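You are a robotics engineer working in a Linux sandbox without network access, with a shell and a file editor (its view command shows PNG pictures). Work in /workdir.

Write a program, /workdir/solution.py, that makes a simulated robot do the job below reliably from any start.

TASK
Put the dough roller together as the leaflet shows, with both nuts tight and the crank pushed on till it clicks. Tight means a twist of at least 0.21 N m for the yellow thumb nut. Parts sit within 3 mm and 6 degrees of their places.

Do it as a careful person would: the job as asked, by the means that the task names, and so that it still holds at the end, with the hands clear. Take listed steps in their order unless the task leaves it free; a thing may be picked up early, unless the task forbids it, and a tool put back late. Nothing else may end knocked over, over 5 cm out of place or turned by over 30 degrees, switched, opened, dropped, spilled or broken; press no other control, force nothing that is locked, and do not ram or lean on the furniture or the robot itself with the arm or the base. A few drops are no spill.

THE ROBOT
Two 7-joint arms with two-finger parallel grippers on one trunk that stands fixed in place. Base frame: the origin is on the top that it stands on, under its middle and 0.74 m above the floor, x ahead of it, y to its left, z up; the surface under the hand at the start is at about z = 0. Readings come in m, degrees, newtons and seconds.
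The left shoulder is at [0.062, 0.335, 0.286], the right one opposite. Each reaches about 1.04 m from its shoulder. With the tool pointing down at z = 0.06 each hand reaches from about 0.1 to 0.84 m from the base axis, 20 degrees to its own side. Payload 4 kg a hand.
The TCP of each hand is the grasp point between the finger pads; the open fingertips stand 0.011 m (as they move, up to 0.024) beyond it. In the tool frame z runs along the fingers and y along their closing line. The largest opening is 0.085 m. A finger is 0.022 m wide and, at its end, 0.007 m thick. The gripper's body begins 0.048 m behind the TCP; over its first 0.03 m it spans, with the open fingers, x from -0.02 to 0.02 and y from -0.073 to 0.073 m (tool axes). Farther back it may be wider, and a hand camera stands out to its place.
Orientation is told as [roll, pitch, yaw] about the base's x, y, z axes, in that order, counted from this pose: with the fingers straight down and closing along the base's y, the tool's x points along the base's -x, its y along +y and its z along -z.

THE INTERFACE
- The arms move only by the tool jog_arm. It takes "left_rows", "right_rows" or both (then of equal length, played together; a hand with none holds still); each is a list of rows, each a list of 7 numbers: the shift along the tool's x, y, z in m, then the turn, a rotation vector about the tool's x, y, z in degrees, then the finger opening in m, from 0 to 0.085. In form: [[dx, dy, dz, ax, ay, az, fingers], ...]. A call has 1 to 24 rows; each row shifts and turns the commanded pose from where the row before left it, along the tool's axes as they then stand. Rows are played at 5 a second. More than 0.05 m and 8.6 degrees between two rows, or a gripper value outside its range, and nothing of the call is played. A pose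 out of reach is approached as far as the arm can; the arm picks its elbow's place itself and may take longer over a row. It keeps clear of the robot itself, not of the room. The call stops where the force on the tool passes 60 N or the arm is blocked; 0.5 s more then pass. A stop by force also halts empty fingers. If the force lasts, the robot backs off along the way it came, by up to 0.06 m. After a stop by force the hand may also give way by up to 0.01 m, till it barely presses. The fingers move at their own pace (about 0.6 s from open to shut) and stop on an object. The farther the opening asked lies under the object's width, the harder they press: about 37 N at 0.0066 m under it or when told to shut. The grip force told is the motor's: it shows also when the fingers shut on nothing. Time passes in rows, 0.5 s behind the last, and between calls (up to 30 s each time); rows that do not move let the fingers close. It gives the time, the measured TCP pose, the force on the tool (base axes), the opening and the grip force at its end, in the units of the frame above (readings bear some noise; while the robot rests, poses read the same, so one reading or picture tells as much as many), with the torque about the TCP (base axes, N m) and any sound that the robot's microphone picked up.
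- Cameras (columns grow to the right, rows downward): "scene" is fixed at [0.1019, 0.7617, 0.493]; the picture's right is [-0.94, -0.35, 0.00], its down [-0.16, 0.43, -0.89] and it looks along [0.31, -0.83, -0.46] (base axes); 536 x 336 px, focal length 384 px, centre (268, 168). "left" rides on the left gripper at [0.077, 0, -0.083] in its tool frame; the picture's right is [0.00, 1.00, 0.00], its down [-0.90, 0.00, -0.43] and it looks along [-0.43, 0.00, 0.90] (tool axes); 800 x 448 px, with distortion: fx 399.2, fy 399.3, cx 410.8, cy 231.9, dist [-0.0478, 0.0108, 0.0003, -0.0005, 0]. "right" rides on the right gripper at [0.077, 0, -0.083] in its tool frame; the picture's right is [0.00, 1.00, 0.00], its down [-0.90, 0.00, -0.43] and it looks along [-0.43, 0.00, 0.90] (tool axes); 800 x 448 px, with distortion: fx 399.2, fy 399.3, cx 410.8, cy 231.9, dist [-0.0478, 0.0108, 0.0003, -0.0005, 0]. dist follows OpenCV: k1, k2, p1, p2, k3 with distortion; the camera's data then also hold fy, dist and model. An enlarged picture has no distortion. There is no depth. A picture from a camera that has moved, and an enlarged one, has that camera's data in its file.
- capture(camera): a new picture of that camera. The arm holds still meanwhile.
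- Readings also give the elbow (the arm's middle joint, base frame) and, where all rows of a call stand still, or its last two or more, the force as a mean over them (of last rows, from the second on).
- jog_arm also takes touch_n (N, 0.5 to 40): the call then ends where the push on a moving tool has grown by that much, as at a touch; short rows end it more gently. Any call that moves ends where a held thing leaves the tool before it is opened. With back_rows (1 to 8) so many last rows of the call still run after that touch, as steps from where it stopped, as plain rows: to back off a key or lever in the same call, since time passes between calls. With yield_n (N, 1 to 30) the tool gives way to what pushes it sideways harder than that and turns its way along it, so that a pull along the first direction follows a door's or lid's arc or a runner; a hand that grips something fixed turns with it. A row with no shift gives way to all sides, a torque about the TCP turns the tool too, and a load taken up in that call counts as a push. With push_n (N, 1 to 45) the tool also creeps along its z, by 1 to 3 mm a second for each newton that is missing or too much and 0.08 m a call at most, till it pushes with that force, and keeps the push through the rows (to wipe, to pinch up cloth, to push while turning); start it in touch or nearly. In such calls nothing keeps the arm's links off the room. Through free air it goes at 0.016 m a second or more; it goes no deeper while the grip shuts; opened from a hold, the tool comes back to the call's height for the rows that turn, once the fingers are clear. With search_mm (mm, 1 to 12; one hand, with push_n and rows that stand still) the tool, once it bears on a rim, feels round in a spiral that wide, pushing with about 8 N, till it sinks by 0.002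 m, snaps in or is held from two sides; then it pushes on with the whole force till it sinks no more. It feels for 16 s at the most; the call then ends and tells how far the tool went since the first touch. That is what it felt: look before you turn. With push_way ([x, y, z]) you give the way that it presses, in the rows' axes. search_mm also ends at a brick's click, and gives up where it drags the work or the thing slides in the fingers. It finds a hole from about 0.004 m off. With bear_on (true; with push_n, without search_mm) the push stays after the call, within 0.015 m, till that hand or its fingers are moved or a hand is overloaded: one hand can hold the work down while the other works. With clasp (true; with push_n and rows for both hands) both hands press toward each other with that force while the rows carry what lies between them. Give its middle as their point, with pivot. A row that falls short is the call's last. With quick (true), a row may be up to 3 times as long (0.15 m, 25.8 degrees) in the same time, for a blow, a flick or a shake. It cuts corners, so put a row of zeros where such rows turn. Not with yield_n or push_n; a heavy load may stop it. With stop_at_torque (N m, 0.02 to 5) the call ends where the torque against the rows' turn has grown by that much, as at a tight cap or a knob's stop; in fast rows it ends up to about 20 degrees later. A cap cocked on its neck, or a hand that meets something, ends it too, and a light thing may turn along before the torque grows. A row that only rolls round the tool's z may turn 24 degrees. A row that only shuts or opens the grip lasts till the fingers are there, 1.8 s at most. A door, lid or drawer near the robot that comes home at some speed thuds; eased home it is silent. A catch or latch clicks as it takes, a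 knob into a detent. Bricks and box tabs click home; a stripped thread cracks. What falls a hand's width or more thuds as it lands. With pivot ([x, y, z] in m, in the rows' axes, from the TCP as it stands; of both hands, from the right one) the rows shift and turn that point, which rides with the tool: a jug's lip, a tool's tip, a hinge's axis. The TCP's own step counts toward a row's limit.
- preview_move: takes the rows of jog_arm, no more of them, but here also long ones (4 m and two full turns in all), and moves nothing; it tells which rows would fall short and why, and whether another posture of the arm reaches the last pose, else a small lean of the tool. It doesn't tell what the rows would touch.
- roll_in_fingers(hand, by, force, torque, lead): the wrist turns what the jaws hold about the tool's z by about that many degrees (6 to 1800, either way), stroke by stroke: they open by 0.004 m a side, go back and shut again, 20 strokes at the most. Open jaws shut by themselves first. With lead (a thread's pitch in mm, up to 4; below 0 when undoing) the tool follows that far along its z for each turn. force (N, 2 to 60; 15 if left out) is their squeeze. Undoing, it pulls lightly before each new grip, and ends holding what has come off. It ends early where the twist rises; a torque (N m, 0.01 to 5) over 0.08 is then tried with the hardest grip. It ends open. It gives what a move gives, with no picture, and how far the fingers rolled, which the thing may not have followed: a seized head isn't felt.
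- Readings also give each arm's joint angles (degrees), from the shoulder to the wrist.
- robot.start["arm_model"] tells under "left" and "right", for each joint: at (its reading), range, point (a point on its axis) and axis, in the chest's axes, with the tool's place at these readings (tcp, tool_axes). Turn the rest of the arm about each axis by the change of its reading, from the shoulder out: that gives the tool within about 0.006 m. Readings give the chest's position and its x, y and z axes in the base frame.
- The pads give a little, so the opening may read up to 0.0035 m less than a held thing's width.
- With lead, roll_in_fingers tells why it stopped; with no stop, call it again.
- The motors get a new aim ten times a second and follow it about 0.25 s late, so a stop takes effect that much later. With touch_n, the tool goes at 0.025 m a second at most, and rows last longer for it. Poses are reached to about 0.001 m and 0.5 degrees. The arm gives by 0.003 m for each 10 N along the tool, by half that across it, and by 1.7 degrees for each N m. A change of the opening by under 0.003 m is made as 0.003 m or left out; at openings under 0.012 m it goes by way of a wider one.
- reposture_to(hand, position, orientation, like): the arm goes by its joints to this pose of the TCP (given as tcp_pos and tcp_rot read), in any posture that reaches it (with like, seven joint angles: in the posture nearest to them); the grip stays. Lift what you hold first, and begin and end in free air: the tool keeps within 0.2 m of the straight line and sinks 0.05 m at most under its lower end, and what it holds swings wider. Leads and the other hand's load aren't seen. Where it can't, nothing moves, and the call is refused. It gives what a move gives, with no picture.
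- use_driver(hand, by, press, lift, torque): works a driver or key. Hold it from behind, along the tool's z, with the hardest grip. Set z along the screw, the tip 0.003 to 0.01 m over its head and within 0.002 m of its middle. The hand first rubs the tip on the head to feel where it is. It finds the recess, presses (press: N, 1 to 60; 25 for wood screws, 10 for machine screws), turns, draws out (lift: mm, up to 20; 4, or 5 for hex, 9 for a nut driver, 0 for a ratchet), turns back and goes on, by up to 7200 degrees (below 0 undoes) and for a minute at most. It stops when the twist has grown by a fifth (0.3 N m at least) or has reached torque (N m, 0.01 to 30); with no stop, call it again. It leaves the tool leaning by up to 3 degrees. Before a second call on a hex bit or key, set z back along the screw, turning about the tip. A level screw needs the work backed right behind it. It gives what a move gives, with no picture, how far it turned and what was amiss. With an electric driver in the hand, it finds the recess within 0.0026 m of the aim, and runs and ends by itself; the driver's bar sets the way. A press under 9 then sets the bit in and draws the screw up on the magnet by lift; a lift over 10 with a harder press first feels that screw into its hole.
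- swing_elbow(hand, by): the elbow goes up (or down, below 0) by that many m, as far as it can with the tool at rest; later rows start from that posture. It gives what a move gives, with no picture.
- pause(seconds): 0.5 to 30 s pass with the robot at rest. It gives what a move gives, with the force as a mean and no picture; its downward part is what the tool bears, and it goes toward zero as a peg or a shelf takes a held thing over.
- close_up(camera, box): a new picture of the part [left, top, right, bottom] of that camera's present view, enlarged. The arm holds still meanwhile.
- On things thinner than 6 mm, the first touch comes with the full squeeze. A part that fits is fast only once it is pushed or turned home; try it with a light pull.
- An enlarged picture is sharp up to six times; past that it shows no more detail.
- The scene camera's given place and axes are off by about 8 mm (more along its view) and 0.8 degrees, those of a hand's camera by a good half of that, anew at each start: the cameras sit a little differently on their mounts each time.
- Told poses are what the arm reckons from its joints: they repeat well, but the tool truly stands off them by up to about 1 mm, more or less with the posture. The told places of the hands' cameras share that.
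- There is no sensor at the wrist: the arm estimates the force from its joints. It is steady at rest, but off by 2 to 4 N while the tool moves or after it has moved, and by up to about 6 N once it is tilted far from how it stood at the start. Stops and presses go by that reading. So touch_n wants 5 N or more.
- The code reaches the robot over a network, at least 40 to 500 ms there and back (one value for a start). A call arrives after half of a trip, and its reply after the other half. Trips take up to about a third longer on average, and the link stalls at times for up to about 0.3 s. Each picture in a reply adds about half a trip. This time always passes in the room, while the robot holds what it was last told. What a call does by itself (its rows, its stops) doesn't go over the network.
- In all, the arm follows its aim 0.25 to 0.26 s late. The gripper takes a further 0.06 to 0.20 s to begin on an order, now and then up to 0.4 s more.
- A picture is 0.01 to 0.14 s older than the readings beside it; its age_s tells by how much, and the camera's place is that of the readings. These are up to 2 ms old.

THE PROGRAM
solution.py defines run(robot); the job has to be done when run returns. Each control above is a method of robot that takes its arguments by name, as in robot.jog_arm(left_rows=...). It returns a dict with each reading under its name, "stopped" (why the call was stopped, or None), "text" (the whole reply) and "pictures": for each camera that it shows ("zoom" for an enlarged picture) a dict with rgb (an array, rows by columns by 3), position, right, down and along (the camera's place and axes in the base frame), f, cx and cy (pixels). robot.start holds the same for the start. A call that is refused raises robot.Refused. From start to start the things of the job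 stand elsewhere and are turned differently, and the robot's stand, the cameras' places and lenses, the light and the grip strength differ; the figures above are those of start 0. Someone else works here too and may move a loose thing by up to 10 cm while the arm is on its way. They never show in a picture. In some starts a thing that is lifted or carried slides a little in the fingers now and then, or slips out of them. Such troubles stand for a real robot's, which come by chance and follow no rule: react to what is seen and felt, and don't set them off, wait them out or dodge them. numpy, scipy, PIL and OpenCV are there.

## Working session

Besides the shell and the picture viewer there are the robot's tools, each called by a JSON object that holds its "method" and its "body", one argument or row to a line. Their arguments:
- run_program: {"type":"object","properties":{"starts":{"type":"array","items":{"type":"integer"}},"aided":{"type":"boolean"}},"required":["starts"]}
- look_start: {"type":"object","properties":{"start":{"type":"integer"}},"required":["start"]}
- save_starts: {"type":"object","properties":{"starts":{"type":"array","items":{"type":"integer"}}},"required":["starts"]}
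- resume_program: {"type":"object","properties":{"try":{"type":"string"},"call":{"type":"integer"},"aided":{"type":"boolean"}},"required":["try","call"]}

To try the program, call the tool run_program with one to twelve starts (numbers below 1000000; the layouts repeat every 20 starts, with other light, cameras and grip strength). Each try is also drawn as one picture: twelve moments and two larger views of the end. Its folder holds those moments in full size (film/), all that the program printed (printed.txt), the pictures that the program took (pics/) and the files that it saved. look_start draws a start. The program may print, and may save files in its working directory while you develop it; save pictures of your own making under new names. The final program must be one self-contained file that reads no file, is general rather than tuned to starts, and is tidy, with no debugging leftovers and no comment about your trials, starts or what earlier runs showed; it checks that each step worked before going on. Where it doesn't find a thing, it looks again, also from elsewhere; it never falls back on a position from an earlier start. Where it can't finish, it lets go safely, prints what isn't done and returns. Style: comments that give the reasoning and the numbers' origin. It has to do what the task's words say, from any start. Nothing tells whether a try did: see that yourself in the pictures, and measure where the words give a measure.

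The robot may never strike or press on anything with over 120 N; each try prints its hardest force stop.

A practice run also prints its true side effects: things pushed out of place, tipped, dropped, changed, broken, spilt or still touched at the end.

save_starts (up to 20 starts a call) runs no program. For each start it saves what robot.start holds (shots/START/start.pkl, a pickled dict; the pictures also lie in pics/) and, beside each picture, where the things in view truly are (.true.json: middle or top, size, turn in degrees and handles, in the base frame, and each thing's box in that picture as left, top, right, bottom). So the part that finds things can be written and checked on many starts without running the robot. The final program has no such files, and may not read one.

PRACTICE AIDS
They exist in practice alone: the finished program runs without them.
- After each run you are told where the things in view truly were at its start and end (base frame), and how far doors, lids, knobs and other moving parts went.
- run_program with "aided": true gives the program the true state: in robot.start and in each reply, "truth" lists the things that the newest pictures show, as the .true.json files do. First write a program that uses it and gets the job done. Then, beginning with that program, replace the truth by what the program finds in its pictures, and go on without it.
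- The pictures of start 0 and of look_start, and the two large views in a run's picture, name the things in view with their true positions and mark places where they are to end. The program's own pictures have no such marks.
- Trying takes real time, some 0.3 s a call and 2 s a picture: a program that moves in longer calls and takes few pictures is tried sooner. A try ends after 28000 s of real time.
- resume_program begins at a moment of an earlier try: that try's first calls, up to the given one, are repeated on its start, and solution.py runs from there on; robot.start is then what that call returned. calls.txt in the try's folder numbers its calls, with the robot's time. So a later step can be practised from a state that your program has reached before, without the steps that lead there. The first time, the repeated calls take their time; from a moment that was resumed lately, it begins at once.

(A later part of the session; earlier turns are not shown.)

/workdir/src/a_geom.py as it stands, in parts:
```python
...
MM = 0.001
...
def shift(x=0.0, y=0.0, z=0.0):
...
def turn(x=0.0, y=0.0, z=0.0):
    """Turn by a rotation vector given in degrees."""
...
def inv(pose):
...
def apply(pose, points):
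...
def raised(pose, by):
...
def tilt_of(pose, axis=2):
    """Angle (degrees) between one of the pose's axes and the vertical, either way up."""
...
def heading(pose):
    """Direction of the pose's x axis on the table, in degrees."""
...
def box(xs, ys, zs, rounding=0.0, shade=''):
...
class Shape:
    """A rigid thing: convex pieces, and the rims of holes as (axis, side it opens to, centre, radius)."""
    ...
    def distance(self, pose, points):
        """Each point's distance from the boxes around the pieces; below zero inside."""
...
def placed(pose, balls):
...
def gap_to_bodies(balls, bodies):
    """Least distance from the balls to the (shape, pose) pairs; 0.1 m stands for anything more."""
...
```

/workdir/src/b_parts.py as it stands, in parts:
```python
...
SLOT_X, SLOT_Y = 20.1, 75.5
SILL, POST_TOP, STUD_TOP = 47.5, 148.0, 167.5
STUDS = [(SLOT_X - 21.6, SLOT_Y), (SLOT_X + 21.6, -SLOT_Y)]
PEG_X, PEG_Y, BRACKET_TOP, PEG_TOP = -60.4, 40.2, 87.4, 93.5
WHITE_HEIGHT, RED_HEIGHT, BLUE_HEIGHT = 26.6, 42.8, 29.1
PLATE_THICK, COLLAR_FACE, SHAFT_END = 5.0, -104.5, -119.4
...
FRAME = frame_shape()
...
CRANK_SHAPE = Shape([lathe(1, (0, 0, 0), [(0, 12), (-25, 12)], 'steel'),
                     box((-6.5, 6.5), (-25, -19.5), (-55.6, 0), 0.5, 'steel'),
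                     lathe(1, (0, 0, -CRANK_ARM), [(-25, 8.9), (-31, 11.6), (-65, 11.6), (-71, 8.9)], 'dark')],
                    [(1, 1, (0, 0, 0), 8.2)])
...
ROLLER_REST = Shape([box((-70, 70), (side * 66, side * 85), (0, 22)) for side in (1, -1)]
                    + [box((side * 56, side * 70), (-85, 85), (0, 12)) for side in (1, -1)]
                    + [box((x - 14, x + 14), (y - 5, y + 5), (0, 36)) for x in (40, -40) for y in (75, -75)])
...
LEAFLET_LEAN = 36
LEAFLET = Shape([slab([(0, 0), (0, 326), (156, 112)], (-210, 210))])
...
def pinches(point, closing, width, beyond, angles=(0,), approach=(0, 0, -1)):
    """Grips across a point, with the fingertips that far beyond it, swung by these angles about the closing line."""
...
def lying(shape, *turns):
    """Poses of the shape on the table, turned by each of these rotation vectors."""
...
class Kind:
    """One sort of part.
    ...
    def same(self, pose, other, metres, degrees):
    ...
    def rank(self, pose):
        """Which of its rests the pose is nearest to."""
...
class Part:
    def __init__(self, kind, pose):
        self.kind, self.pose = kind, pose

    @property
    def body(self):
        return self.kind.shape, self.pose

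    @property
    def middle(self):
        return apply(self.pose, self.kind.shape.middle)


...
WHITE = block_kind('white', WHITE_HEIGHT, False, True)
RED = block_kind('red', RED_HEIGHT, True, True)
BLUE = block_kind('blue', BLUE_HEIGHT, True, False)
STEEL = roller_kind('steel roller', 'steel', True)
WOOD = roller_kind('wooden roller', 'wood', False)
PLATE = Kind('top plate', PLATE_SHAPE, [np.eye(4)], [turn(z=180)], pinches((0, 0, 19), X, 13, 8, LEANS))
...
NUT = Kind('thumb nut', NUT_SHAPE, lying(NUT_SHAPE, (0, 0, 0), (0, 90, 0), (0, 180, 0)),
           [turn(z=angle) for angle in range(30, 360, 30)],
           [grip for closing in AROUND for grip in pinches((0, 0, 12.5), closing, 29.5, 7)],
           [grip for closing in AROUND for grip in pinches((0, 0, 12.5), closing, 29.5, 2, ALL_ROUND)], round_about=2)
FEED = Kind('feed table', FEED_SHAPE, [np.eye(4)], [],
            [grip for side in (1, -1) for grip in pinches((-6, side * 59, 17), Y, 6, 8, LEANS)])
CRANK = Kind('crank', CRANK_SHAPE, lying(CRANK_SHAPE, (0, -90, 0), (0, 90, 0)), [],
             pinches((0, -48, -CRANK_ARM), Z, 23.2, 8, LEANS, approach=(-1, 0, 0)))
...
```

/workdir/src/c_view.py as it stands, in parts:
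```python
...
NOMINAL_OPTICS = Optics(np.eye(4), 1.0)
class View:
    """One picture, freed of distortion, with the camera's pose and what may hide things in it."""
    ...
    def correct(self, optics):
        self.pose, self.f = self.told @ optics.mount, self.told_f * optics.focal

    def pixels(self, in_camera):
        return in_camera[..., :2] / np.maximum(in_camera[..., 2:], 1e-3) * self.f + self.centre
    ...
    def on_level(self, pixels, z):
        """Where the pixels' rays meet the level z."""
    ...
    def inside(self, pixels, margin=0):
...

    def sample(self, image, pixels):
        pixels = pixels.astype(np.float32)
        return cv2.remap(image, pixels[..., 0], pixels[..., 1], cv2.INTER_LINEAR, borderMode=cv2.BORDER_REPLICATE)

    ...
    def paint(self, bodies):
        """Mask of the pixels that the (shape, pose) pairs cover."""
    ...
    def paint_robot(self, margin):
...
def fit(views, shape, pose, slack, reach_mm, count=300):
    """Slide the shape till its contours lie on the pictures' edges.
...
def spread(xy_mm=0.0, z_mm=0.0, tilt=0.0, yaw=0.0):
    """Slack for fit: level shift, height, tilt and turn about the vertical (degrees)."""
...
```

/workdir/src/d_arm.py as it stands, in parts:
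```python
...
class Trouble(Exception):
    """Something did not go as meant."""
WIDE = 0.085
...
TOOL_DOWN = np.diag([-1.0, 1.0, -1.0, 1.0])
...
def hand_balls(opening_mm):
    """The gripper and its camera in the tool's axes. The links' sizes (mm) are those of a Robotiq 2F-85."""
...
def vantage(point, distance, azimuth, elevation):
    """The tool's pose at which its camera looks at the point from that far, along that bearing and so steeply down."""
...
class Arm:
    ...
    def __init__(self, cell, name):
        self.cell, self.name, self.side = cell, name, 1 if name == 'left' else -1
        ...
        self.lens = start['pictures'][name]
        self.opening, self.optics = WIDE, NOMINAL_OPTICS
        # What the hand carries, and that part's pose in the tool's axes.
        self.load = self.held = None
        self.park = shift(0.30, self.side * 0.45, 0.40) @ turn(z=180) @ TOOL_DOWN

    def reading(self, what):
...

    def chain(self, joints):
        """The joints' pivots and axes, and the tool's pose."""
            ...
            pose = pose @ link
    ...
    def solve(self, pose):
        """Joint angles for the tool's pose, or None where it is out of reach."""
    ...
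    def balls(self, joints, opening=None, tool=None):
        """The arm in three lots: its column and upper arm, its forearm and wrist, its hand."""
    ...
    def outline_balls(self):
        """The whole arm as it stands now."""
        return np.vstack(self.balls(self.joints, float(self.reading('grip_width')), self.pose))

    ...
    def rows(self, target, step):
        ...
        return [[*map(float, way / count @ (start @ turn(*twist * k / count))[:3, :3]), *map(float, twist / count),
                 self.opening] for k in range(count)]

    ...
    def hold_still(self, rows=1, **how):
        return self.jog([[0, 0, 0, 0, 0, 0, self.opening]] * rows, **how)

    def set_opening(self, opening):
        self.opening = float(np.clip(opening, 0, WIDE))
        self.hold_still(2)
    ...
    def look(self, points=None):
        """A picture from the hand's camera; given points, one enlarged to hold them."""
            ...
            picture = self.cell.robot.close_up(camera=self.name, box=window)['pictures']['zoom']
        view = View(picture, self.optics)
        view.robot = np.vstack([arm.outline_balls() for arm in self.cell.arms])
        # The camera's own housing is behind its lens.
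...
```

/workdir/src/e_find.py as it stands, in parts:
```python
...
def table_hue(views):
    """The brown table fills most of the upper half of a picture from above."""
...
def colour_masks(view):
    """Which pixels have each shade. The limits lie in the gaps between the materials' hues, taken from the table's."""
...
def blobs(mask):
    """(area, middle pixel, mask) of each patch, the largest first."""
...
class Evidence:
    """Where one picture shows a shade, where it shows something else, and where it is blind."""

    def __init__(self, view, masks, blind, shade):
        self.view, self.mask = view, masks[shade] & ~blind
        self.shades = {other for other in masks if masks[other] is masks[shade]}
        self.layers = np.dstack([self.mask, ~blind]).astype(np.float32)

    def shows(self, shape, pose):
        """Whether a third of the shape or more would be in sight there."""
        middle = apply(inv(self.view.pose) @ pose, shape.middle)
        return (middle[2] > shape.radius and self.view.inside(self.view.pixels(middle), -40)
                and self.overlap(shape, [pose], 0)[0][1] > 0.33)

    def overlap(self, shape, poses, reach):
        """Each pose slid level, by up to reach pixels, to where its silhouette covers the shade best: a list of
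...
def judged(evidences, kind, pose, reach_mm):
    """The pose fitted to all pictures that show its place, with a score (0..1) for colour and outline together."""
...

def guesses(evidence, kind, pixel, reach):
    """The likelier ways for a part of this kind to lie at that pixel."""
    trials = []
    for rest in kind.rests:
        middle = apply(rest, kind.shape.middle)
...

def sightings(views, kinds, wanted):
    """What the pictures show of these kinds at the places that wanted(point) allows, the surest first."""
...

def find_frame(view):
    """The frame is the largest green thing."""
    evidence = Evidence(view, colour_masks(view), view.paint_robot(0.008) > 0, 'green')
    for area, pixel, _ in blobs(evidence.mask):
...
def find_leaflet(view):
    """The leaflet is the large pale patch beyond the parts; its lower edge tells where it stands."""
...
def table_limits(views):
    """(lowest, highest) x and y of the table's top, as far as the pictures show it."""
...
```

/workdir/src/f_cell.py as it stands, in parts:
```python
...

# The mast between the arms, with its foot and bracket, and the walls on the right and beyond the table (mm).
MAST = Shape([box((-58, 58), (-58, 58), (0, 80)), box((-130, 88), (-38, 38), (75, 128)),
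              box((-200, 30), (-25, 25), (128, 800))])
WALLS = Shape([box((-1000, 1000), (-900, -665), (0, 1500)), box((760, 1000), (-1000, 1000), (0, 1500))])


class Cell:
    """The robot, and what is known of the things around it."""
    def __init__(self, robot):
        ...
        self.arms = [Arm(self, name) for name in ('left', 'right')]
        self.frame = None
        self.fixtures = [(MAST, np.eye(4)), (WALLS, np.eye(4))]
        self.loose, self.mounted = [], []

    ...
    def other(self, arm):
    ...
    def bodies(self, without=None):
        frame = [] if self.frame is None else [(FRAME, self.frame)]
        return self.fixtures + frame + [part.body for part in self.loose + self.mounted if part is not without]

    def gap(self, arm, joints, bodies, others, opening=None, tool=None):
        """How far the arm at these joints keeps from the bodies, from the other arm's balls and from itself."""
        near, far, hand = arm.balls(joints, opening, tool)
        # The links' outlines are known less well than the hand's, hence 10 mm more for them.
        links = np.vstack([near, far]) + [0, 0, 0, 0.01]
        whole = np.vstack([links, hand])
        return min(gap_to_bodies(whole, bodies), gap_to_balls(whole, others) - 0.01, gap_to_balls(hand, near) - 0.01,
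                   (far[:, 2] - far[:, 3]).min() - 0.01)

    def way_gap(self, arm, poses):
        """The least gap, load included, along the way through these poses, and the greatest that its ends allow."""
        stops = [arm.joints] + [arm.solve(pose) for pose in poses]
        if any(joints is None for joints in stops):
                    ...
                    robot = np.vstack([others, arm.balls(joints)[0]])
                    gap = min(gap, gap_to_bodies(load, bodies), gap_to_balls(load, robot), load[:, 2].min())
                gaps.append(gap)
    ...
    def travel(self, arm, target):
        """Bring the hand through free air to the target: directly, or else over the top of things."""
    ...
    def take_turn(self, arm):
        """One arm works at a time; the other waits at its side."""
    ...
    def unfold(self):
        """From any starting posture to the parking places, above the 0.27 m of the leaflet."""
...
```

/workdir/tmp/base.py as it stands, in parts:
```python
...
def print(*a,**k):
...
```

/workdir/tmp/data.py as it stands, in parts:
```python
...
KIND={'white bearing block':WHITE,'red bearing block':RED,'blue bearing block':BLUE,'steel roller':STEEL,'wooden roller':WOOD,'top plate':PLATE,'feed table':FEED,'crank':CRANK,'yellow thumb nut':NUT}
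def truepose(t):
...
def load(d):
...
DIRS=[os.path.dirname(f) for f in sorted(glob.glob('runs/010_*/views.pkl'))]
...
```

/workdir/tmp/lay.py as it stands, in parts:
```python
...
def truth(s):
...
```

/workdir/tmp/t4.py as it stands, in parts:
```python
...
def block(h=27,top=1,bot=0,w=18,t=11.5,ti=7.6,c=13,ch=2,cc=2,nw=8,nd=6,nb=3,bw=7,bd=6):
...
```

View /workdir/tmp/lay.png

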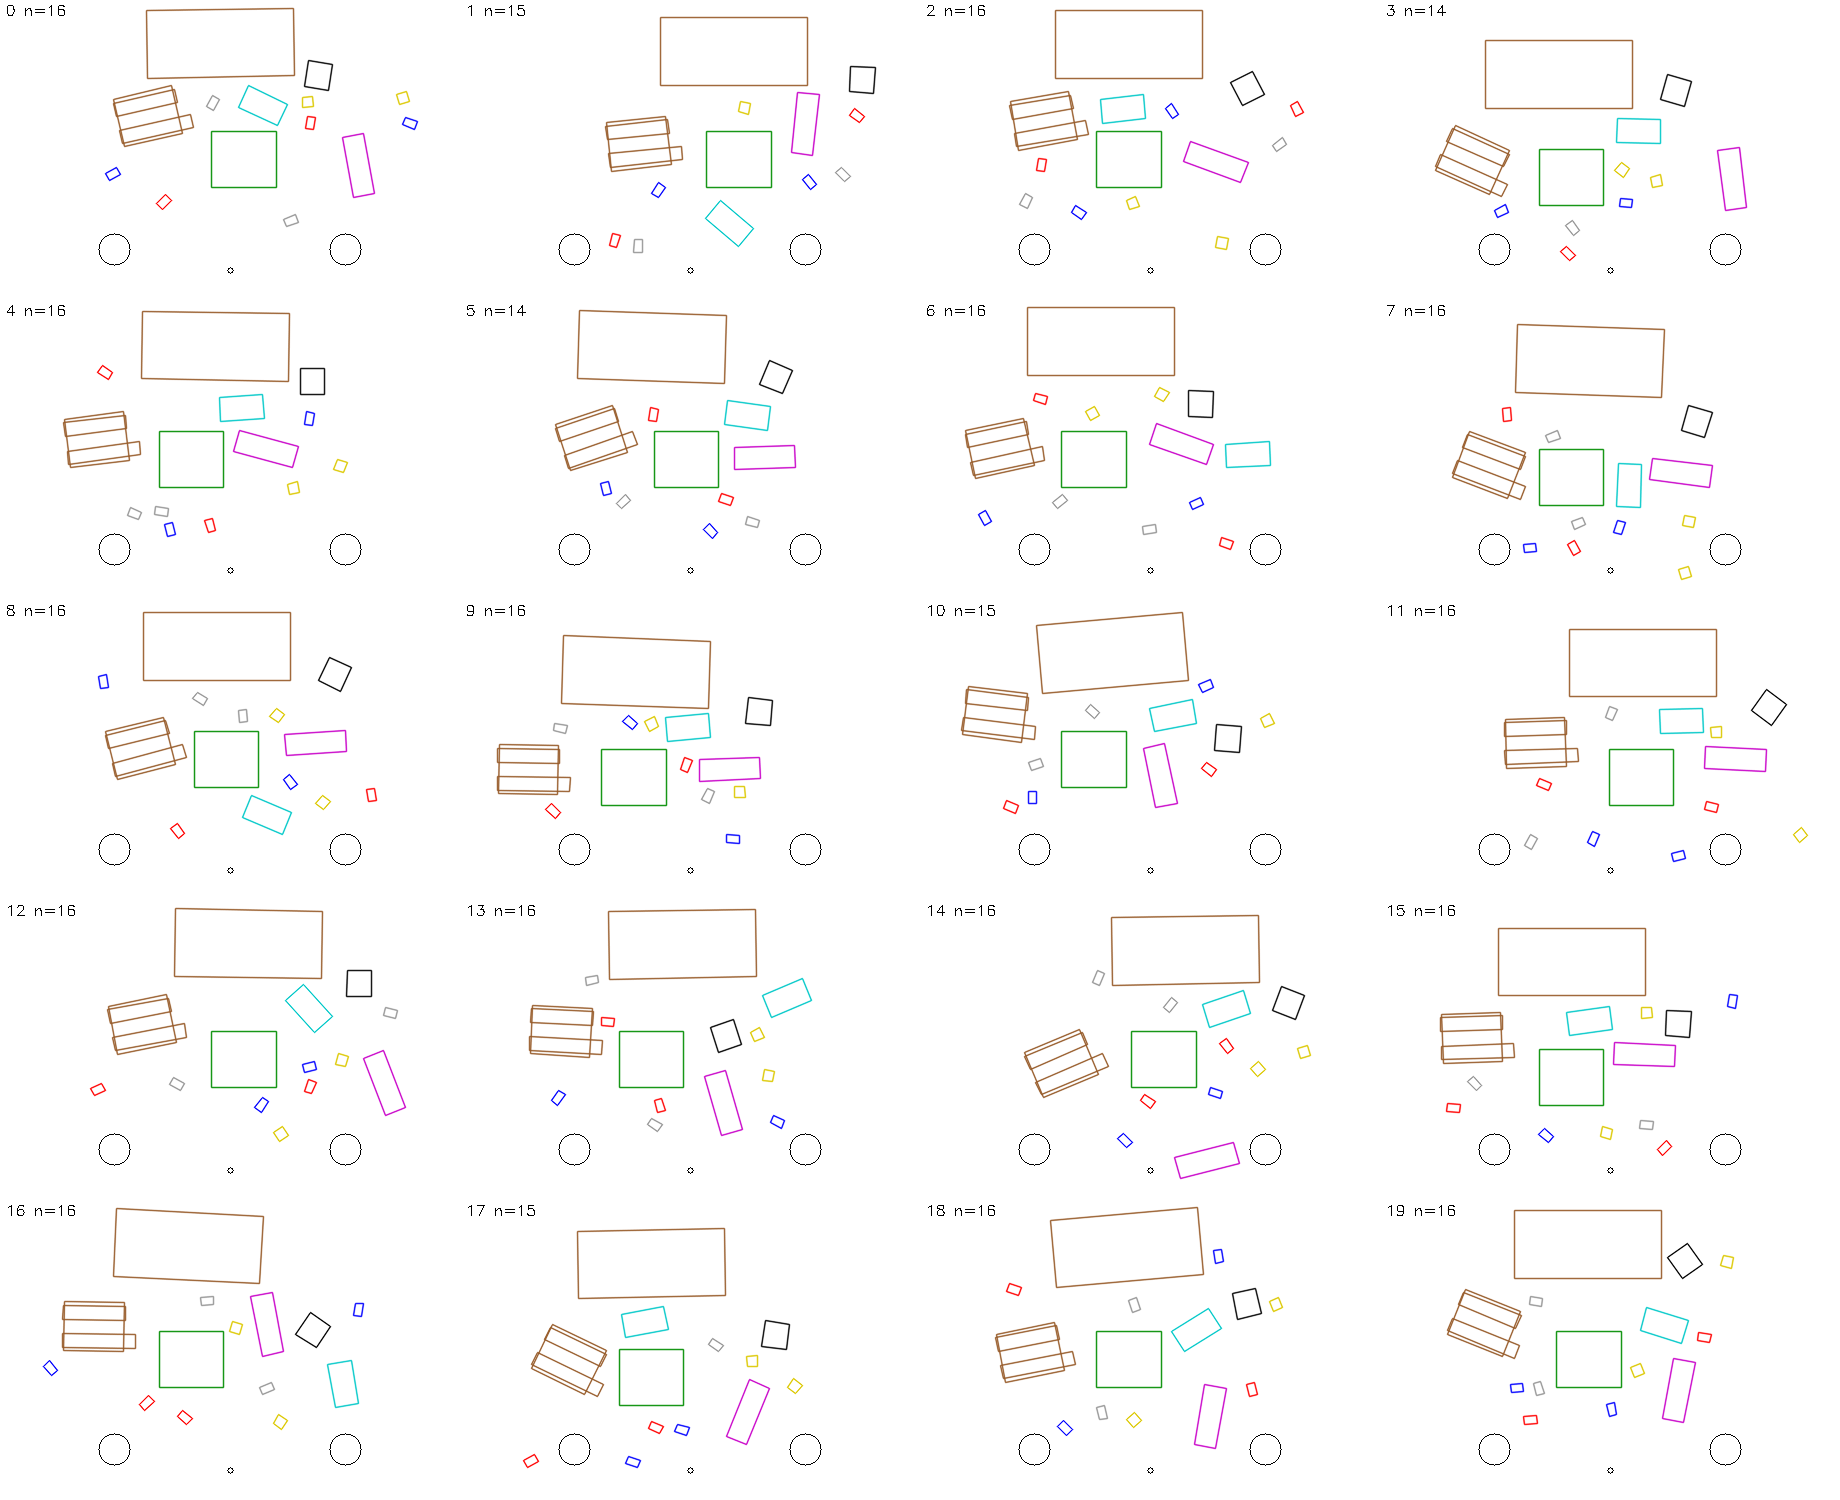

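View /workdir/tmp/a.png

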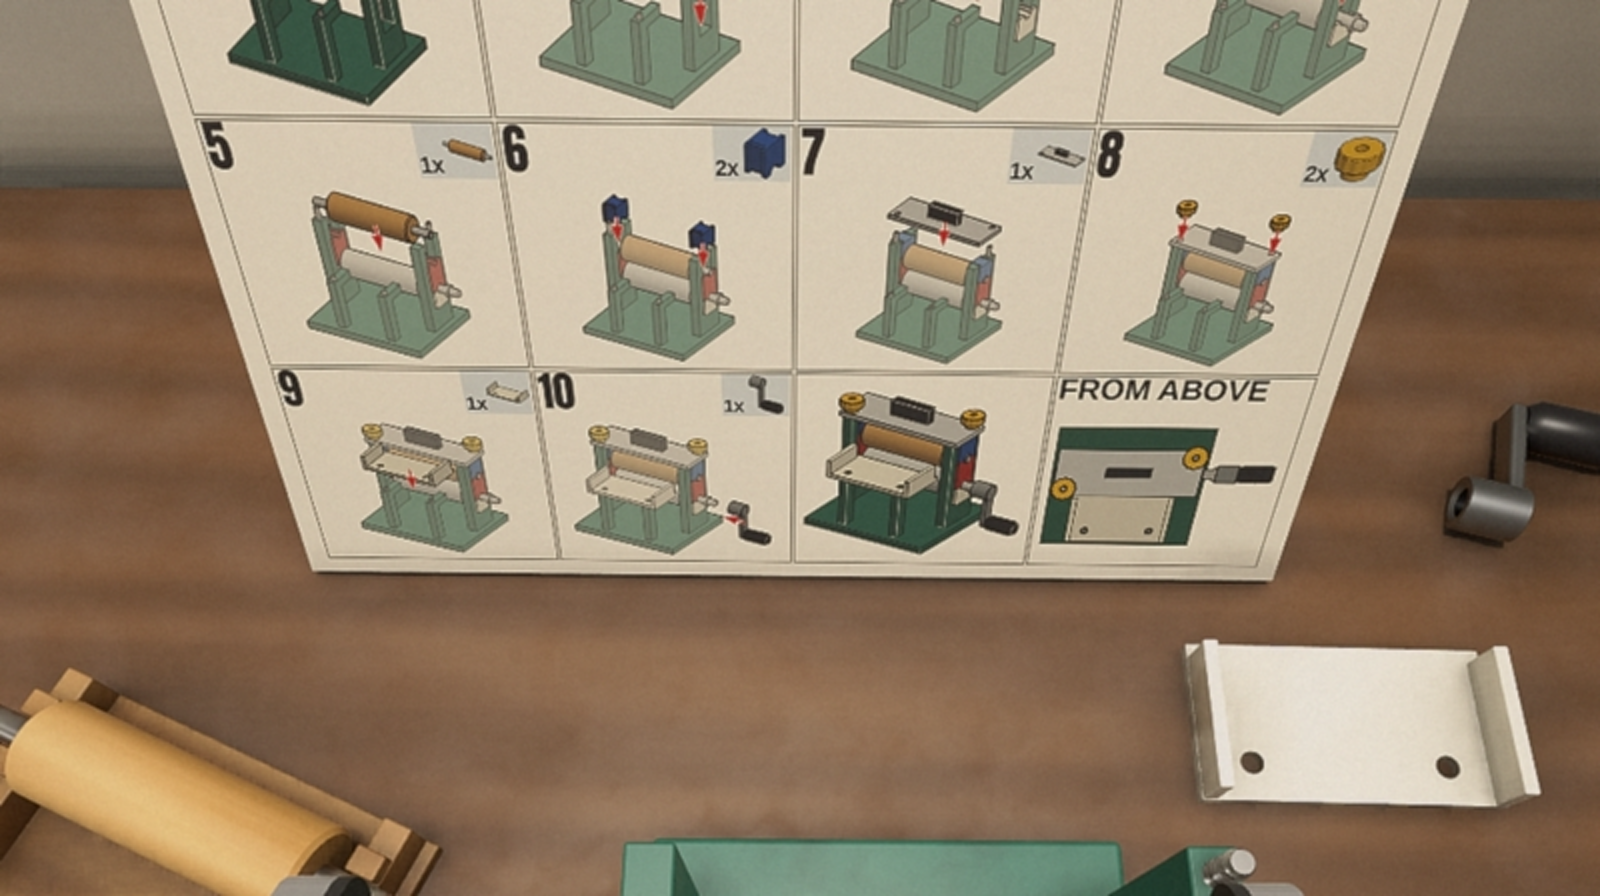

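```bash
cd /workdir; cp -r src tmp/src_ctx2; python3 - <<'E'
import re
def sub(f,a,b,n=1):
    s=open(f).read(); assert a in s,(f,a); open(f,'w').write(s.replace(a,b) if n==0 else s.replace(a,b,n))
f='src/d_arm.py'
sub(f,"""        self.opening, self.optics = WIDE, NOMINAL_OPTICS
""","""        self.optics, self.table_hue = NOMINAL_OPTICS, None
        # The opening last asked of the fingers.
        self.order = WIDE
""")
sub(f,"""        self.park = shift(0.30, self.side * 0.45, 0.40) @ turn(z=180) @ TOOL_DOWN
""","""        self.park_at(self.shoulder[1])

    def park_at(self, y):
        \"\"\"Where the hand waits: well above the things on the table, with joint 7 near the middle of its range.\"\"\"
        self.park = shift(0.30, y, 0.40) @ turn(z=180) @ TOOL_DOWN
""")
sub(f,"""    def chain(self, joints):""","""    @property
    def opening(self):
        return float(np.clip(self.reading('grip_width'), 0, WIDE))

    def chain(self, joints):""")
sub(f,"self.balls(self.joints, float(self.reading('grip_width')), self.pose)","self.balls(self.joints, tool=self.pose)")
sub(f,"""                 self.opening] for k in range(count)]""","""                 self.order] for k in range(count)]""")
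sub(f,"""[[0, 0, 0, 0, 0, 0, self.opening]]""","""[[0, 0, 0, 0, 0, 0, self.order]]""")
sub(f,"""        self.opening = float(np.clip(opening, 0, WIDE))""","""        self.order = float(np.clip(opening, 0, WIDE))""")
sub(f,"""        view = View(picture, self.optics)
""","""        view = View(picture, self.optics, self.table_hue)
""")

f='src/e_find.py'
sub(f,'''    def __init__(self, view, masks, blind, shade):
        self.view, self.mask = view, masks[shade] & ~blind
        self.shades = {other for other in masks if masks[other] is masks[shade]}
        self.layers = np.dstack([self.mask, ~blind]).astype(np.float32)

    def shows(self, shape, pose):
        """Whether a third of the shape or more would be in sight there."""
        middle = apply(inv(self.view.pose) @ pose, shape.middle)
        return (middle[2] > shape.radius and self.view.inside(self.view.pixels(middle), -40)
                and self.overlap(shape, [pose], 0)[0][1] > 0.33)
''','''    def __init__(self, view, shade, screens):
        if view.masks is None:
            view.masks, view.robot_mask = colour_masks(view), view.paint_robot(0.002)
        view.screens = screens
        blind = cv2.dilate(view.paint(screens), np.ones((5, 5), np.uint8)) | view.robot_mask > 0
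        self.view, self.mask = view, view.masks[shade] & ~blind
        self.shades = {other for other, mask in view.masks.items() if mask is view.masks[shade]}
        self.layers = np.dstack([self.mask, ~blind]).astype(np.float32)

    def shows(self, shape, pose, share=0.33):
        """Whether that share of the shape or more would be in sight there."""
        return self.view.faces(shape, pose) and self.overlap(shape, [pose], 0)[0][1] > share
''')
sub(f,'''def guesses(evidence, kind, pixel, reach):
    """The likelier ways for a part of this kind to lie at that pixel."""
    trials = []
    for rest in kind.rests:''','''def guesses(evidence, kind, rests, pixel, reach):
    """The likelier ways for a part of this kind to lie at that pixel."""
    trials = []
    for rest in rests:''')
s=open(f).read()
a=s.index('def sightings(');b=s.index('def find_frame')
s=s[:a]+'''def sightings(views, screens, kind, rests, wanted):
    """What the pictures show of this kind, beside the screens and at the places that wanted(point) allows."""
    evidences, single = [Evidence(view, kind.shade, screens) for view in views], []
    for evidence in evidences:
        for area, pixel, _ in itertools.takewhile(lambda blob: blob[0] > 40, blobs(evidence.mask)):
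            view = evidence.view
            spot = view.on_level(pixel, 0.015)
            size = view.f * kind.shape.radius / max(apply(inv(view.pose), spot)[2], 0.05)
            # A silhouette covers from an eighth to most of the circle round its shape; patches may run together.
            if 0.2 < area / size ** 2 < 12 and wanted(spot):
                single += guesses(evidence, kind, rests, pixel, max(0.5 * size, np.sqrt(area) - size))
    # A second picture settles what one leaves open, such as a roller's height or a corner taken for a block.
    tried = []
    for sighting in sorted(single, key=lambda sighting: -sighting.score):
        if not any(kind.same(sighting.pose, pose, 0.005, 10) for pose in tried):
            tried.append(sighting.pose)
    found = [judged(evidences, kind, pose, 3) for pose in tried]
    return [each for each in found if each.score > 0.25 and wanted(apply(each.pose, kind.shape.middle))]


'''+s[b:]
s=s.replace("Evidence(view, colour_masks(view), view.paint_robot(0.008) > 0, 'green')","Evidence(view, 'green', [])")
open(f,'w').write(s)

f='src/c_view.py'
sub(f,'''        self.pose, self.f = self.told @ optics.mount, self.told_f * optics.focal
''','''        self.pose, self.f = self.told @ optics.mount, self.told_f * optics.focal
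        self.masks = self.robot_mask = None
''')
sub(f,'''    def sample(self, image, pixels):''','''    def faces(self, shape, pose):
        """Whether the shape lies before the camera, with its middle in the picture or nearly."""
        middle = apply(inv(self.pose) @ pose, shape.middle)
        return middle[2] > 0.7 * shape.radius and self.inside(self.pixels(middle), -40)

    def sample(self, image, pixels):''')

f='src/f_cell.py'
sub(f,'''# The mast between the arms, with its foot and bracket, and the walls on the right and beyond the table (mm).''','''# The mast between the arms, with its foot and bracket (mm).''')
sub(f,'''WALLS = Shape([box((-1000, 1000), (-900, -665), (0, 1500)), box((760, 1000), (-1000, 1000), (0, 1500))])
''','')
sub(f,'''        self.frame = None
        self.fixtures = [(MAST, np.eye(4)), (WALLS, np.eye(4))]
''','''        self.frame = self.table = None
        self.walls, self.fixtures = [], [(MAST, np.eye(4))]
''')
sub(f,'''        return self.fixtures + frame + [part.body for part in self.loose + self.mounted if part is not without]
''','''        return self.fixtures + frame + [part.body for part in self.loose + self.mounted if part is not without]

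    def set_table(self, limits):
        """The walls rise where the table ends, on the right and on the far side."""
        self.table = limits
        right, far = limits[0, 1] / MM, limits[1, 0] / MM
        self.walls = [(Shape([box((-1000, 1000), (right - 200, right), (0, 1500)),
                              box((far, far + 200), (-1000, 1000), (0, 1500))]), np.eye(4))]
        for arm in self.arms:
            arm.park_at(max(arm.side * 0.47, limits[0, 1] + 0.14))

    def on_table(self, point, margin=0.015):
        return np.all(point[:2] > self.table[0] + margin) and np.all(point[:2] < self.table[1] - margin)
''')
sub(f,"return min(gap_to_bodies(whole, bodies), gap","return min(gap_to_bodies(whole, bodies + self.walls), gap")
sub(f,"gap_to_bodies(load, bodies)","gap_to_bodies(load, bodies + self.walls)")

f='src/b_parts.py'
s=open(f).read()
a=s.index("CRANK = Kind(")
s=s[:a]+'''# The crank is held by its hub, beside its arm, so that the push goes straight along the shaft.
CRANK = Kind('crank', CRANK_SHAPE, lying(CRANK_SHAPE, (0, -90, 0), (0, 90, 0)), [],
             [grip for up in (1, -1) for grip in pinches((0, -3.5, 0), Z * up, 24, 5, (-15, -20, -25), (-up, 0, 0))])


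def at(x, y, z):
    return shift(x * MM, y * MM, z * MM)


# The leaflet's steps: the part, its seat, and the waypoints on its way there, all in the frame's axes. At each
# waypoint (mm from the seat) it is lined up by eye; the last one lies just outside what guides it home.
Step = collections.namedtuple('Step', 'kind seat waypoints')
LOWER_AXIS = SILL + WHITE_HEIGHT
UPPER_AXIS = LOWER_AXIS + RED_HEIGHT


def from_above(kind, x, y, z, heights):
    return Step(kind, at(x, y, z), [(0, 0, height - z) for height in heights])


def block_steps(kind, z):
    return [from_above(kind, SLOT_X, side * SLOT_Y, z, (STUD_TOP + 12, POST_TOP + 4)) for side in (1, -1)]


STEPS = [*block_steps(WHITE, SILL),
         from_above(STEEL, SLOT_X, 0, LOWER_AXIS, (STUD_TOP + 35, LOWER_AXIS + 24)),
         *block_steps(RED, LOWER_AXIS),
         from_above(WOOD, SLOT_X, 0, UPPER_AXIS, (STUD_TOP + 35, UPPER_AXIS + 24)),
         *block_steps(BLUE, UPPER_AXIS),
         from_above(PLATE, SLOT_X, 0, POST_TOP, (STUD_TOP + 25, STUD_TOP + 4)),
         *[from_above(NUT, *stud, POST_TOP + PLATE_THICK, (STUD_TOP + 25, STUD_TOP + 5)) for stud in STUDS],
         Step(FEED, at(PEG_X + 18.1, 0, BRACKET_TOP), [(-25, 0, 95), (-20, 0, 18), (0, 0, PEG_TOP + 4 - BRACKET_TOP)]),
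         Step(CRANK, at(SLOT_X, COLLAR_FACE, LOWER_AXIS), [(0, -40, 0), (0, SHAFT_END - COLLAR_FACE - 5, 0)])]
'''
open(f,'w').write(s)
E
cat > src/g_survey.py <<'E'


# ---------------------------------------------------------------- keeping track of the things

KIT = collections.Counter(step.kind for step in STEPS)


def overlapping(part, other):
    """Two parts cannot be in one place: true where either reaches 3 mm into the other's boxes, seen from above."""
    def reaches(a, b):
        points = apply(a.pose, a.kind.balls[:, :3])
        points[:, 2] += b.middle[2] - a.middle[2]
        return b.kind.shape.distance(b.pose, np.vstack([points, [*a.middle[:2], b.middle[2]]])).min() < -3 * MM

    return np.linalg.norm(part.middle[:2] - other.middle[:2]) < 0.015 or reaches(part, other) or reaches(other, part)


class Survey:
    """Finds the frame and the parts, and keeps the list of loose parts up to date."""

    def __init__(self, cell):
        self.cell = cell
        # Kinds of which a part has fallen or gone missing, and so may lie any way up.
        self.upset = set()

    def look_from(self, arm, poses, points=None):
        """Pictures from those of the poses that the arm can get to."""
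        for pose in poses:
            joints = arm.solve(pose)
            if joints is not None:
                self.cell.take_turn(arm)
                if self.cell.gap(arm, joints, self.cell.bodies(), self.cell.other(arm).outline_balls()) > 0.015:
                    self.cell.travel(arm, pose)
                    yield arm.look(points)

    def begin(self):
        cell = self.cell
        cell.unfold()
        # Two pictures from half a metre cover an arm's half of the table, from the arm's foot to the far wall.
        views = {}
        for arm in cell.arms:
            y = arm.side * 0.25
            views[arm] = list(self.look_from(arm, [vantage([0.40, y, 0], 0.55, 180, 90), vantage([0.12, y, 0], 0.52, 180, 70)]))
            arm.table_hue = table_hue(views[arm])
            for view in views[arm]:
                view.table_hue = arm.table_hue
        limits = table_limits(sum(views.values(), []))
        # Toward the robot the floor has the table's colour; the table ends with the mast's foot.
        limits[0, 0] = -0.08
        cell.set_table(limits)
        leaflet = None
        for arm, y in zip(itertools.cycle(cell.arms[::-1]), (0, 0, -0.12, 0.12)):
            for view in self.look_from(arm, [vantage([0.42, y, 0], 0.5, 180, 82)]):
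                views[arm].append(view)
                cell.frame = find_frame(view) if cell.frame is None else cell.frame
                leaflet = find_leaflet(view) if leaflet is None else leaflet
            if cell.frame is not None and leaflet is not None:
                break
        else:
            raise Trouble('the frame or the leaflet is not to be seen')
        cell.fixtures.append((LEAFLET, leaflet))
        for arm in cell.arms[::-1]:
            self.calibrate(arm)
            for view in views[arm]:
                view.correct(arm.optics)
        self.notice(sum(views.values(), []))
        self.search(list(KIT))
        rollers = [part.pose for part in cell.loose if part.kind in (STEEL, WOOD) and part.kind.rank(part.pose) == 0]
        if len(rollers) == 2:
            middle = (rollers[0][:2, 3] + rollers[1][:2, 3]) / 2
            cell.fixtures.append((ROLLER_REST, shift(*middle) @ turn(z=heading(rollers[0]))))

    def calibrate(self, arm):
        """Look at the frame from all round: that shows how the camera truly sits on the hand."""
        cell = self.cell
        bearing = np.degrees(np.arctan2(*(cell.frame[:3, 3] - arm.shoulder)[1::-1]))
        poses = [vantage(apply(cell.frame, [0.01, 0, 0.12]), 0.3, bearing + azimuth, elevation)
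                 for azimuth, elevation in ((90, 64.5), (180, 64.5), (180, 90), (180, 52), (270, 64.5))]
        views = list(self.look_from(arm, poses, apply(cell.frame, FRAME.corners)))
        fits = [(view, *fit([view], FRAME, cell.frame, spread(10, 8, 1, 1), 16)) for view in views]
        fits = [(view, pose) for view, pose, quality in fits if quality > 0.5]
        if len(fits) < 3:
            raise Trouble(f'the {arm.name} camera does not see the frame well')
        arm.optics, place, _ = calibrate([view for view, _ in fits], FRAME, [pose for _, pose in fits])
        cell.frame = shift(*place[:2, 3]) @ turn(z=heading(place))

    def missing(self, kind):
        cell = self.cell
        known = cell.loose + cell.mounted + [arm.load for arm in cell.arms if arm.load]
        return KIT[kind] - sum(part.kind is kind for part in known)

    def notice(self, views):
        """Check the loose parts that these pictures should show, and take up those that are new in them."""
        cell, confirmed = self.cell, []
        for part in list(cell.loose):
            kind = part.kind
            evidences = [Evidence(view, kind.shade, cell.bodies(part)) for view in views if view.faces(*part.body)]
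            if any(evidence.shows(*part.body, 0.6) for evidence in evidences):
                sighting = judged(evidences, kind, part.pose, 6)
                if sighting.score > 0.25:
                    part.pose = sighting.pose
                    confirmed.append(part)
                else:
                    cell.loose.remove(part)
        found = [sighting for kind in KIT if self.missing(kind) or any(part.kind is kind for part in cell.loose)
                 for sighting in sightings(views, cell.bodies(), kind, kind.rests if kind in self.upset else kind.rests[:1],
                                           cell.on_table)]
        for score, kind, pose in sorted(found, key=lambda sighting: -sighting.score):
            new = Part(kind, pose)
            if any(overlapping(new, part) for part in cell.loose):
                continue
            if not self.missing(kind):
                # One more than the kit has: then one that is out of sight has been moved here, by 10 cm at the most.
                moved = [part for part in cell.loose if part.kind is kind and part not in confirmed
                         and np.linalg.norm(part.middle - new.middle) < 0.12]
                if score < 0.5 or not moved:
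                    continue
                cell.loose.remove(moved[0])
            cell.loose.append(new)
            confirmed.append(new)
        return confirmed

    def search(self, kinds, near=None):
        """Look closer, place after place, till no part of these kinds is missing."""
        cell = self.cell
        stations = []
        for arm in cell.arms:
            side = arm.side
            # Round the arm's foot and by the mast first: they hide most from above.
            for (x, y), azimuth, elevation in (((0.08, 0.5), 120, 62), ((0.08, 0.03), 215, 65), ((0.1, 0.2), 250, 70),
                                               ((0.25, 0.1), 180, 80), ((0.25, 0.42), 180, 80),
                                               ((0.45, 0.1), 180, 80), ((0.45, 0.42), 180, 80)):
                spot = np.array([x, side * y, 0])
                stations.append((arm, spot, vantage(spot, 0.42, side * azimuth, elevation)))
        if near is not None:
            stations = [(arm, near, vantage(near * [1, 1, 0], 0.33, azimuth, 75)) for azimuth in (180, 110, 250)
                        for arm in cell.arms if arm.side * near[1] > -0.15] + stations
            stations.sort(key=lambda station: np.linalg.norm(station[1] - near))
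        for any_way_up in (False, True):
            if any_way_up:
                self.upset.update(kind for kind in kinds if self.missing(kind))
            for arm, _, pose in stations:
                if not any(self.missing(kind) for kind in kinds):
                    return
                for view in self.look_from(arm, [pose]):
                    self.notice([view])
E
cat > src/h_plan.py <<'E'


# ---------------------------------------------------------------- choosing a hand and a grip

# A way to do a step: goal is the part's pose when seated, in the frame's axes; clearance is how far the fingers open
# beyond the part on either side to take it; drop is how far above its seat the hand has to let it go.
Plan = collections.namedtuple('Plan', 'cost arm part grip clearance goal drop')
HOVER = 0.07
# How far each finger opens to let a part go.
RELEASE = 0.004


class Planner:
    def __init__(self, cell):
        self.cell = cell
        # The other arm waits at its parking place meanwhile.
        self.others = {arm: np.vstack(cell.other(arm).balls(cell.other(arm).solve(cell.other(arm).park), WIDE))
                       for arm in cell.arms}

    def gap(self, arm, tool, opening, bodies):
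        """How far the arm keeps from everything with its tool there; -1 where that is out of reach."""
        joints = arm.solve(tool)
        return -1.0 if joints is None else self.cell.gap(arm, joints, bodies, self.others[arm], opening, tool)

    @staticmethod
    def posture_cost(arm, tool):
        """An upright hand is placed most exactly, and joints near their limits leave no room to correct."""
        joints = arm.solve(tool)
        room = np.minimum(joints - arm.LOWEST, arm.HIGHEST - joints).min()
        return (tilt_of(tool) / 25) ** 2 + max(12 - room, 0) / 4 + np.linalg.norm(tool[:2, 3] - arm.shoulder[:2])

    def on_table(self, arm, part, pose, grip):
        """(cost, clearance) of taking the part, or setting it down, at that pose; None where it can't be done."""
        tool, bodies = pose @ grip.pose, self.cell.bodies(part)
        hand = placed(tool, hand_balls(round(grip.width / MM)))
        if tool[2, 2] > -0.5 or (hand[:, 2] - hand[:, 3]).min() < 1.5 * MM:
            return None
        rated = []
        for clearance in (0.010, 0.005):
            opening = min(grip.width + 2 * clearance, WIDE)
            gap = min(self.gap(arm, raised(tool, height), opening, bodies) for height in (0, 0.025, 0.05, HOVER + 0.02))
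            if gap > 0.003:
                cost = self.posture_cost(arm, tool) + max(0.015 - gap, 0) / 0.004 + (0.010 - clearance) / 0.005
                rated.append((cost, clearance))
            if gap > 0.015 or gap < -0.008:
                break
        return min(rated, default=None)

    def at_seat(self, arm, step, goal, grip):
        """(cost, drop) of bringing a part, held so, to its goal; None where it can't be done."""
        frame, bodies = self.cell.frame, self.cell.bodies()
        tools = [frame @ at(*waypoint) @ goal @ grip.pose for waypoint in step.waypoints]
        gap = min(self.gap(arm, tool, grip.width, bodies) for tool in tools)
        if gap < 0.003:
            return None
        # A block slides down its slot by itself; every other part is held till it sits.
        for drop in np.arange(0, 0.045, 0.002) if step.kind in (WHITE, RED, BLUE) else [0.0]:
            tool = raised(frame @ goal @ grip.pose, drop)
            last = min(self.gap(arm, tool, opening, bodies) for opening in (grip.width, grip.width + 2 * RELEASE))
            if last > 0.002:
                return self.posture_cost(arm, tool) + drop / 0.015 + max(0.010 - gap, 0) / 0.004, drop
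        return None

    def plans(self, step, goals, parts):
        """The ways to take one of the parts as it lies and bring it to one of the goals, the best first."""
        found = []
        for arm, grip in itertools.product(self.cell.arms, step.kind.grips):
            takes = [(part, rated) for part in parts if (rated := self.on_table(arm, part, part.pose, grip))]
            for goal in goals if takes else ():
                if rated := self.at_seat(arm, step, goal, grip):
                    found += [Plan(cost + rated[0], arm, part, grip, clearance, goal, rated[1])
                              for part, (cost, clearance) in takes]
        return sorted(found, key=lambda plan: plan.cost)
E
cat > tmp/t10.py <<'E'
# planner feasibility on the 20 true layouts
from data import *
from lay import truth
class R:
    Refused=Exception
def mkcell(s,tr):
    r=R();r.start=pickle.load(open(f'shots/{s}/start.pkl','rb'));c=Cell(r)
    T={t['name']:t for t in tr};F=T['dough roller frame']['centre'];c.frame=shift(*F[:2])
    c.set_table(np.array([[-.08,F[1]-.65],[F[0]+.42,F[1]+.64]]))
    L=T['leaflet'];c.fixtures.append((LEAFLET,shift(*L['centre'][:2])@turn(z=L['yaw']+90)@shift(-.096,0,.003)@turn(y=LEAFLET_LEAN)))
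    c.loose=[Part(KIND[t['name']],truepose(t)) for t in tr if t['name'] in KIND]
    ro=[p.pose for p in c.loose if p.kind in(STEEL,WOOD)]
    c.fixtures.append((ROLLER_REST,shift(*(ro[0][:2,3]+ro[1][:2,3])/2)@turn(z=heading(ro[0]))))
    return c
def fulltruth(s):
    for d in DIRS:
        if int(d.split('start')[1])%20==s: return pickle.load(open(d+'/truth.pkl','rb'))
    return truth(s)
if __name__=='__main__':
  for s in map(int,sys.argv[1:]) if len(sys.argv)>1 else range(20):
    c=mkcell(s,fulltruth(s));out=[];t0=time.time()
    for st in STEPS:
        goals=[st.seat@t for t in st.kind.twins] if st.kind is not CRANK else [st.seat@turn(y=a) for a in(-90,-75,-60)]
        parts=[p for p in c.loose if p.kind is st.kind]
        P=Planner(c).plans(st,goals,parts)
        if P:
            p=P[0];T=c.frame@p.goal@p.grip.pose
            out.append(f'{st.kind.name[:2]}:{p.arm.name[0]}{p.cost:.1f}/t{tilt_of(T):.0f}/d{p.drop*1000:.0f}');c.loose.remove(p.part)
        else:
            out.append(f'{st.kind.name[:2]}:NONE{parts[0].middle[:2].round(2) if parts else ""}')
            if parts:c.loose.remove(parts[0])
        c.mounted.append(Part(st.kind,c.frame@st.seat))
    print(s,' '.join(out),round(time.time()-t0))
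E
python3 tmp/t10.py
```

```text
0 wh:l2.1/t0/d18 wh:l5.1/t0/d18 st:NONE[0.4  0.21] re:r0.8/t0/d0 re:r0.9/t0/d0 wo:l1.3/t0/d0 bl:r1.5/t0/d10 bl:r2.0/t10/d10 to:r1.9/t20/d0 th:r0.9/t0/d0 th:r0.8/t0/d0 fe:r0.9/t0/d0 cr:r3.5/t15/d0 6
1 wh:r4.7/t30/d18 wh:r5.3/t20/d30 st:NONE[0.32 0.13] re:r0.8/t0/d0 re:r2.1/t20/d0 wo:r1.3/t0/d0 bl:r1.5/t0/d10 bl:l3.4/t20/d12 to:r0.7/t0/d0 th:r0.8/t0/d0 th:NONE[ 0.14 -0.49] fe:l0.9/t0/d0 cr:r4.1/t15/d0 4
2 wh:r2.5/t10/d20 wh:r3.8/t20/d20 st:NONE[0.39 0.28] re:r1.0/t0/d0 re:r1.4/t10/d0 wo:l1.2/t0/d0 bl:l1.6/t0/d10 bl:r2.0/t0/d10 to:l1.0/t0/d0 th:r0.9/t0/d0 th:NONE[ 0.08 -0.21] fe:r1.0/t0/d0 cr:r2.5/t15/d0 5
3 wh:r5.2/t10/d20 wh:NONE[ 0.09 -0.05] st:NONE[0.27 0.4 ] re:NONE[0.05 0.12] re:NONE[ 0.06 -0.12] wo:l1.6/t10/d0 bl:l1.5/t0/d10 bl:r4.1/t20/d12 to:r2.8/t20/d0 th:l1.1/t0/d0 th:NONE[ 0.29 -0.04] fe:r0.8/t0/d0 cr:r2.6/t15/d0 3
4 wh:r4.4/t0/d18 wh:NONE[0.16 0.27] st:NONE[0.33 0.36] re:l0.8/t0/d0 re:r1.2/t10/d0 wo:l1.1/t0/d0 bl:r1.6/t0/d10 bl:r1.9/t10/d10 to:l0.9/t0/d0 th:l0.8/t0/d0 th:NONE[ 0.3  -0.32] fe:r0.9/t0/d0 cr:r2.6/t15/d0 4
5 wh:l3.1/t10/d28 wh:r3.5/t0/d18 st:NONE[0.34 0.26] re:l0.8/t0/d0 re:l0.9/t0/d0 wo:l1.1/t0/d0 bl:r1.8/t0/d10 bl:NONE[ 0.11 -0.06] to:l1.0/t0/d0 th:NONE[ 0.25 -0.33] th:NONE[ 0.24 -0.41] fe:r0.7/t0/d0 cr:r2.6/t15/d0 4
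6 wh:r3.4/t10/d28 wh:NONE[0.12 0.  ] st:NONE[0.31 0.41] re:l0.9/t0/d0 re:r5.9/t30/d0 wo:l1.0/t0/d0 bl:l1.4/t0/d10 bl:l4.7/t30/d12 to:l0.8/t0/d0 th:l0.7/t0/d0 th:l1.0/t0/d0 fe:r1.2/t10/d0 cr:r2.6/t15/d0 5
7 wh:r2.6/t0/d18 wh:l3.8/t0/d18 st:NONE[0.26 0.35] re:l1.0/t10/d0 re:r2.1/t20/d0 wo:r2.2/t10/d0 bl:l2.7/t20/d12 bl:NONE[0.06 0.23] to:l0.9/t0/d0 th:NONE[-0.01 -0.21] th:NONE[ 0.14 -0.23] fe:l0.7/t0/d0 cr:r2.5/t15/d0 4
8 wh:l2.1/t0/d18 wh:r2.1/t0/d18 st:NONE[0.31 0.23] re:r2.2/t10/d0 re:r3.9/t30/d0 wo:l1.1/t0/d0 bl:l1.5/t0/d10 bl:l1.7/t0/d10 to:l1.1/t0/d0 th:r0.9/t0/d0 th:l3.4/t0/d0 fe:l0.8/t0/d0 cr:r2.6/t15/d0 6
9 wh:r2.5/t0/d18 wh:l2.0/t0/d18 st:NONE[0.25 0.45] re:l2.9/t10/d0 re:l5.4/t30/d0 wo:l1.6/t10/d0 bl:l1.6/t10/d10 bl:NONE[ 0.09 -0.12] to:l0.8/t0/d0 th:r1.2/t0/d0 th:l0.8/t0/d0 fe:r1.0/t0/d0 cr:r2.6/t15/d0 6
10 wh:l2.4/t10/d20 wh:r5.2/t10/d20 st:NONE[0.4  0.43] re:l1.0/t0/d0 re:l5.5/t30/d0 wo:l1.1/t0/d0 bl:l1.6/t0/d10 bl:r3.5/t0/d10 to:l0.7/t0/d0 th:r1.0/t0/d0 th:NONE fe:l0.9/t0/d0 cr:r4.1/t15/d0 4
11 wh:r2.1/t0/d18 wh:r4.1/t20/d30 st:NONE[0.32 0.2 ] re:r0.9/t0/d0 re:l5.1/t20/d0 wo:l1.2/t0/d0 bl:NONE[0.09 0.05] bl:NONE[ 0.04 -0.2 ] to:l2.3/t10/d0 th:r0.7/t0/d0 th:NONE[ 0.1  -0.54] fe:r0.7/t0/d0 cr:NONE[ 0.46 -0.45] 4
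12 wh:r2.1/t0/d18 wh:r2.1/t0/d18 st:NONE[0.38 0.23] re:l1.0/t0/d0 re:r3.2/t20/d0 wo:l1.2/t0/d0 bl:l1.5/t0/d10 bl:l1.8/t0/d10 to:r3.1/t20/d0 th:NONE[ 0.1  -0.15] th:NONE[ 0.31 -0.32] fe:r0.7/t0/d0 cr:r3.4/t15/d0 5
13 wh:l2.0/t0/d18 wh:r5.0/t0/d18 st:NONE[0.36 0.36] re:l0.7/t0/d0 re:r0.9/t0/d0 wo:l1.1/t0/d0 bl:l3.0/t20/d12 bl:r4.9/t30/d12 to:l0.8/t0/d0 th:l0.9/t0/d0 th:r0.8/t0/d0 fe:r0.9/t0/d0 cr:r2.5/t15/d0 6
14 wh:r2.2/t0/d18 wh:r3.8/t0/d18 st:NONE[0.27 0.22] re:l1.3/t10/d0 re:l1.7/t10/d0 wo:r1.4/t0/d0 bl:l1.6/t0/d10 bl:r4.4/t20/d12 to:NONE[ 0.03 -0.16] th:r2.0/t0/d0 th:l3.8/t0/d0 fe:r0.7/t0/d0 cr:r3.4/t15/d0 5
15 wh:r4.0/t10/d20 wh:l4.5/t20/d20 st:NONE[0.34 0.38] re:l4.3/t30/d0 re:NONE[ 0.06 -0.16] wo:l1.0/t0/d0 bl:r1.7/t0/d10 bl:NONE[0.1  0.18] to:l0.8/t0/d0 th:r1.0/t0/d0 th:NONE[0.11 0.01] fe:l0.8/t0/d0 cr:r2.5/t15/d0 3
16 wh:l2.0/t0/d18 wh:l2.1/t0/d18 st:NONE[0.37 0.38] re:r1.1/t0/d0 re:r1.4/t10/d0 wo:l1.1/t0/d0 bl:l1.6/t10/d10 bl:r1.5/t0/d10 to:l0.9/t0/d0 th:l2.4/t0/d0 th:l3.6/t0/d0 fe:r4.1/t20/d0 cr:r4.2/t15/d0 6
17 wh:r2.2/t0/d18 wh:NONE[0.12 0.23] st:NONE[0.27 0.35] re:r2.3/t20/d0 re:l5.1/t30/d0 wo:l1.8/t10/d0 bl:NONE[0.02 0.16] bl:NONE[0.12 0.02] to:l0.8/t0/d0 th:l1.1/t0/d0 th:NONE[ 0.24 -0.3 ] fe:l0.7/t0/d0 cr:r3.9/t15/d0 3
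18 wh:l2.0/t0/d18 wh:r2.1/t0/d18 st:NONE[0.3  0.32] re:l0.8/t0/d0 re:l1.1/t0/d0 wo:l1.4/t0/d0 bl:r6.1/t20/d12 bl:NONE[0.12 0.24] to:l1.2/t10/d0 th:r0.9/t0/d0 th:r2.4/t0/d0 fe:r0.8/t0/d0 cr:r2.5/t15/d0 4
19 wh:l2.0/t0/d18 wh:r3.3/t0/d18 st:NONE[0.38 0.36] re:r0.9/t0/d0 re:r3.9/t20/d0 wo:l1.1/t0/d0 bl:l1.4/t0/d10 bl:r1.7/t0/d10 to:l0.9/t0/d0 th:r1.1/t0/d0 th:l1.8/t0/d0 fe:r0.7/t0/d0 cr:r2.6/t15/d0 5
```

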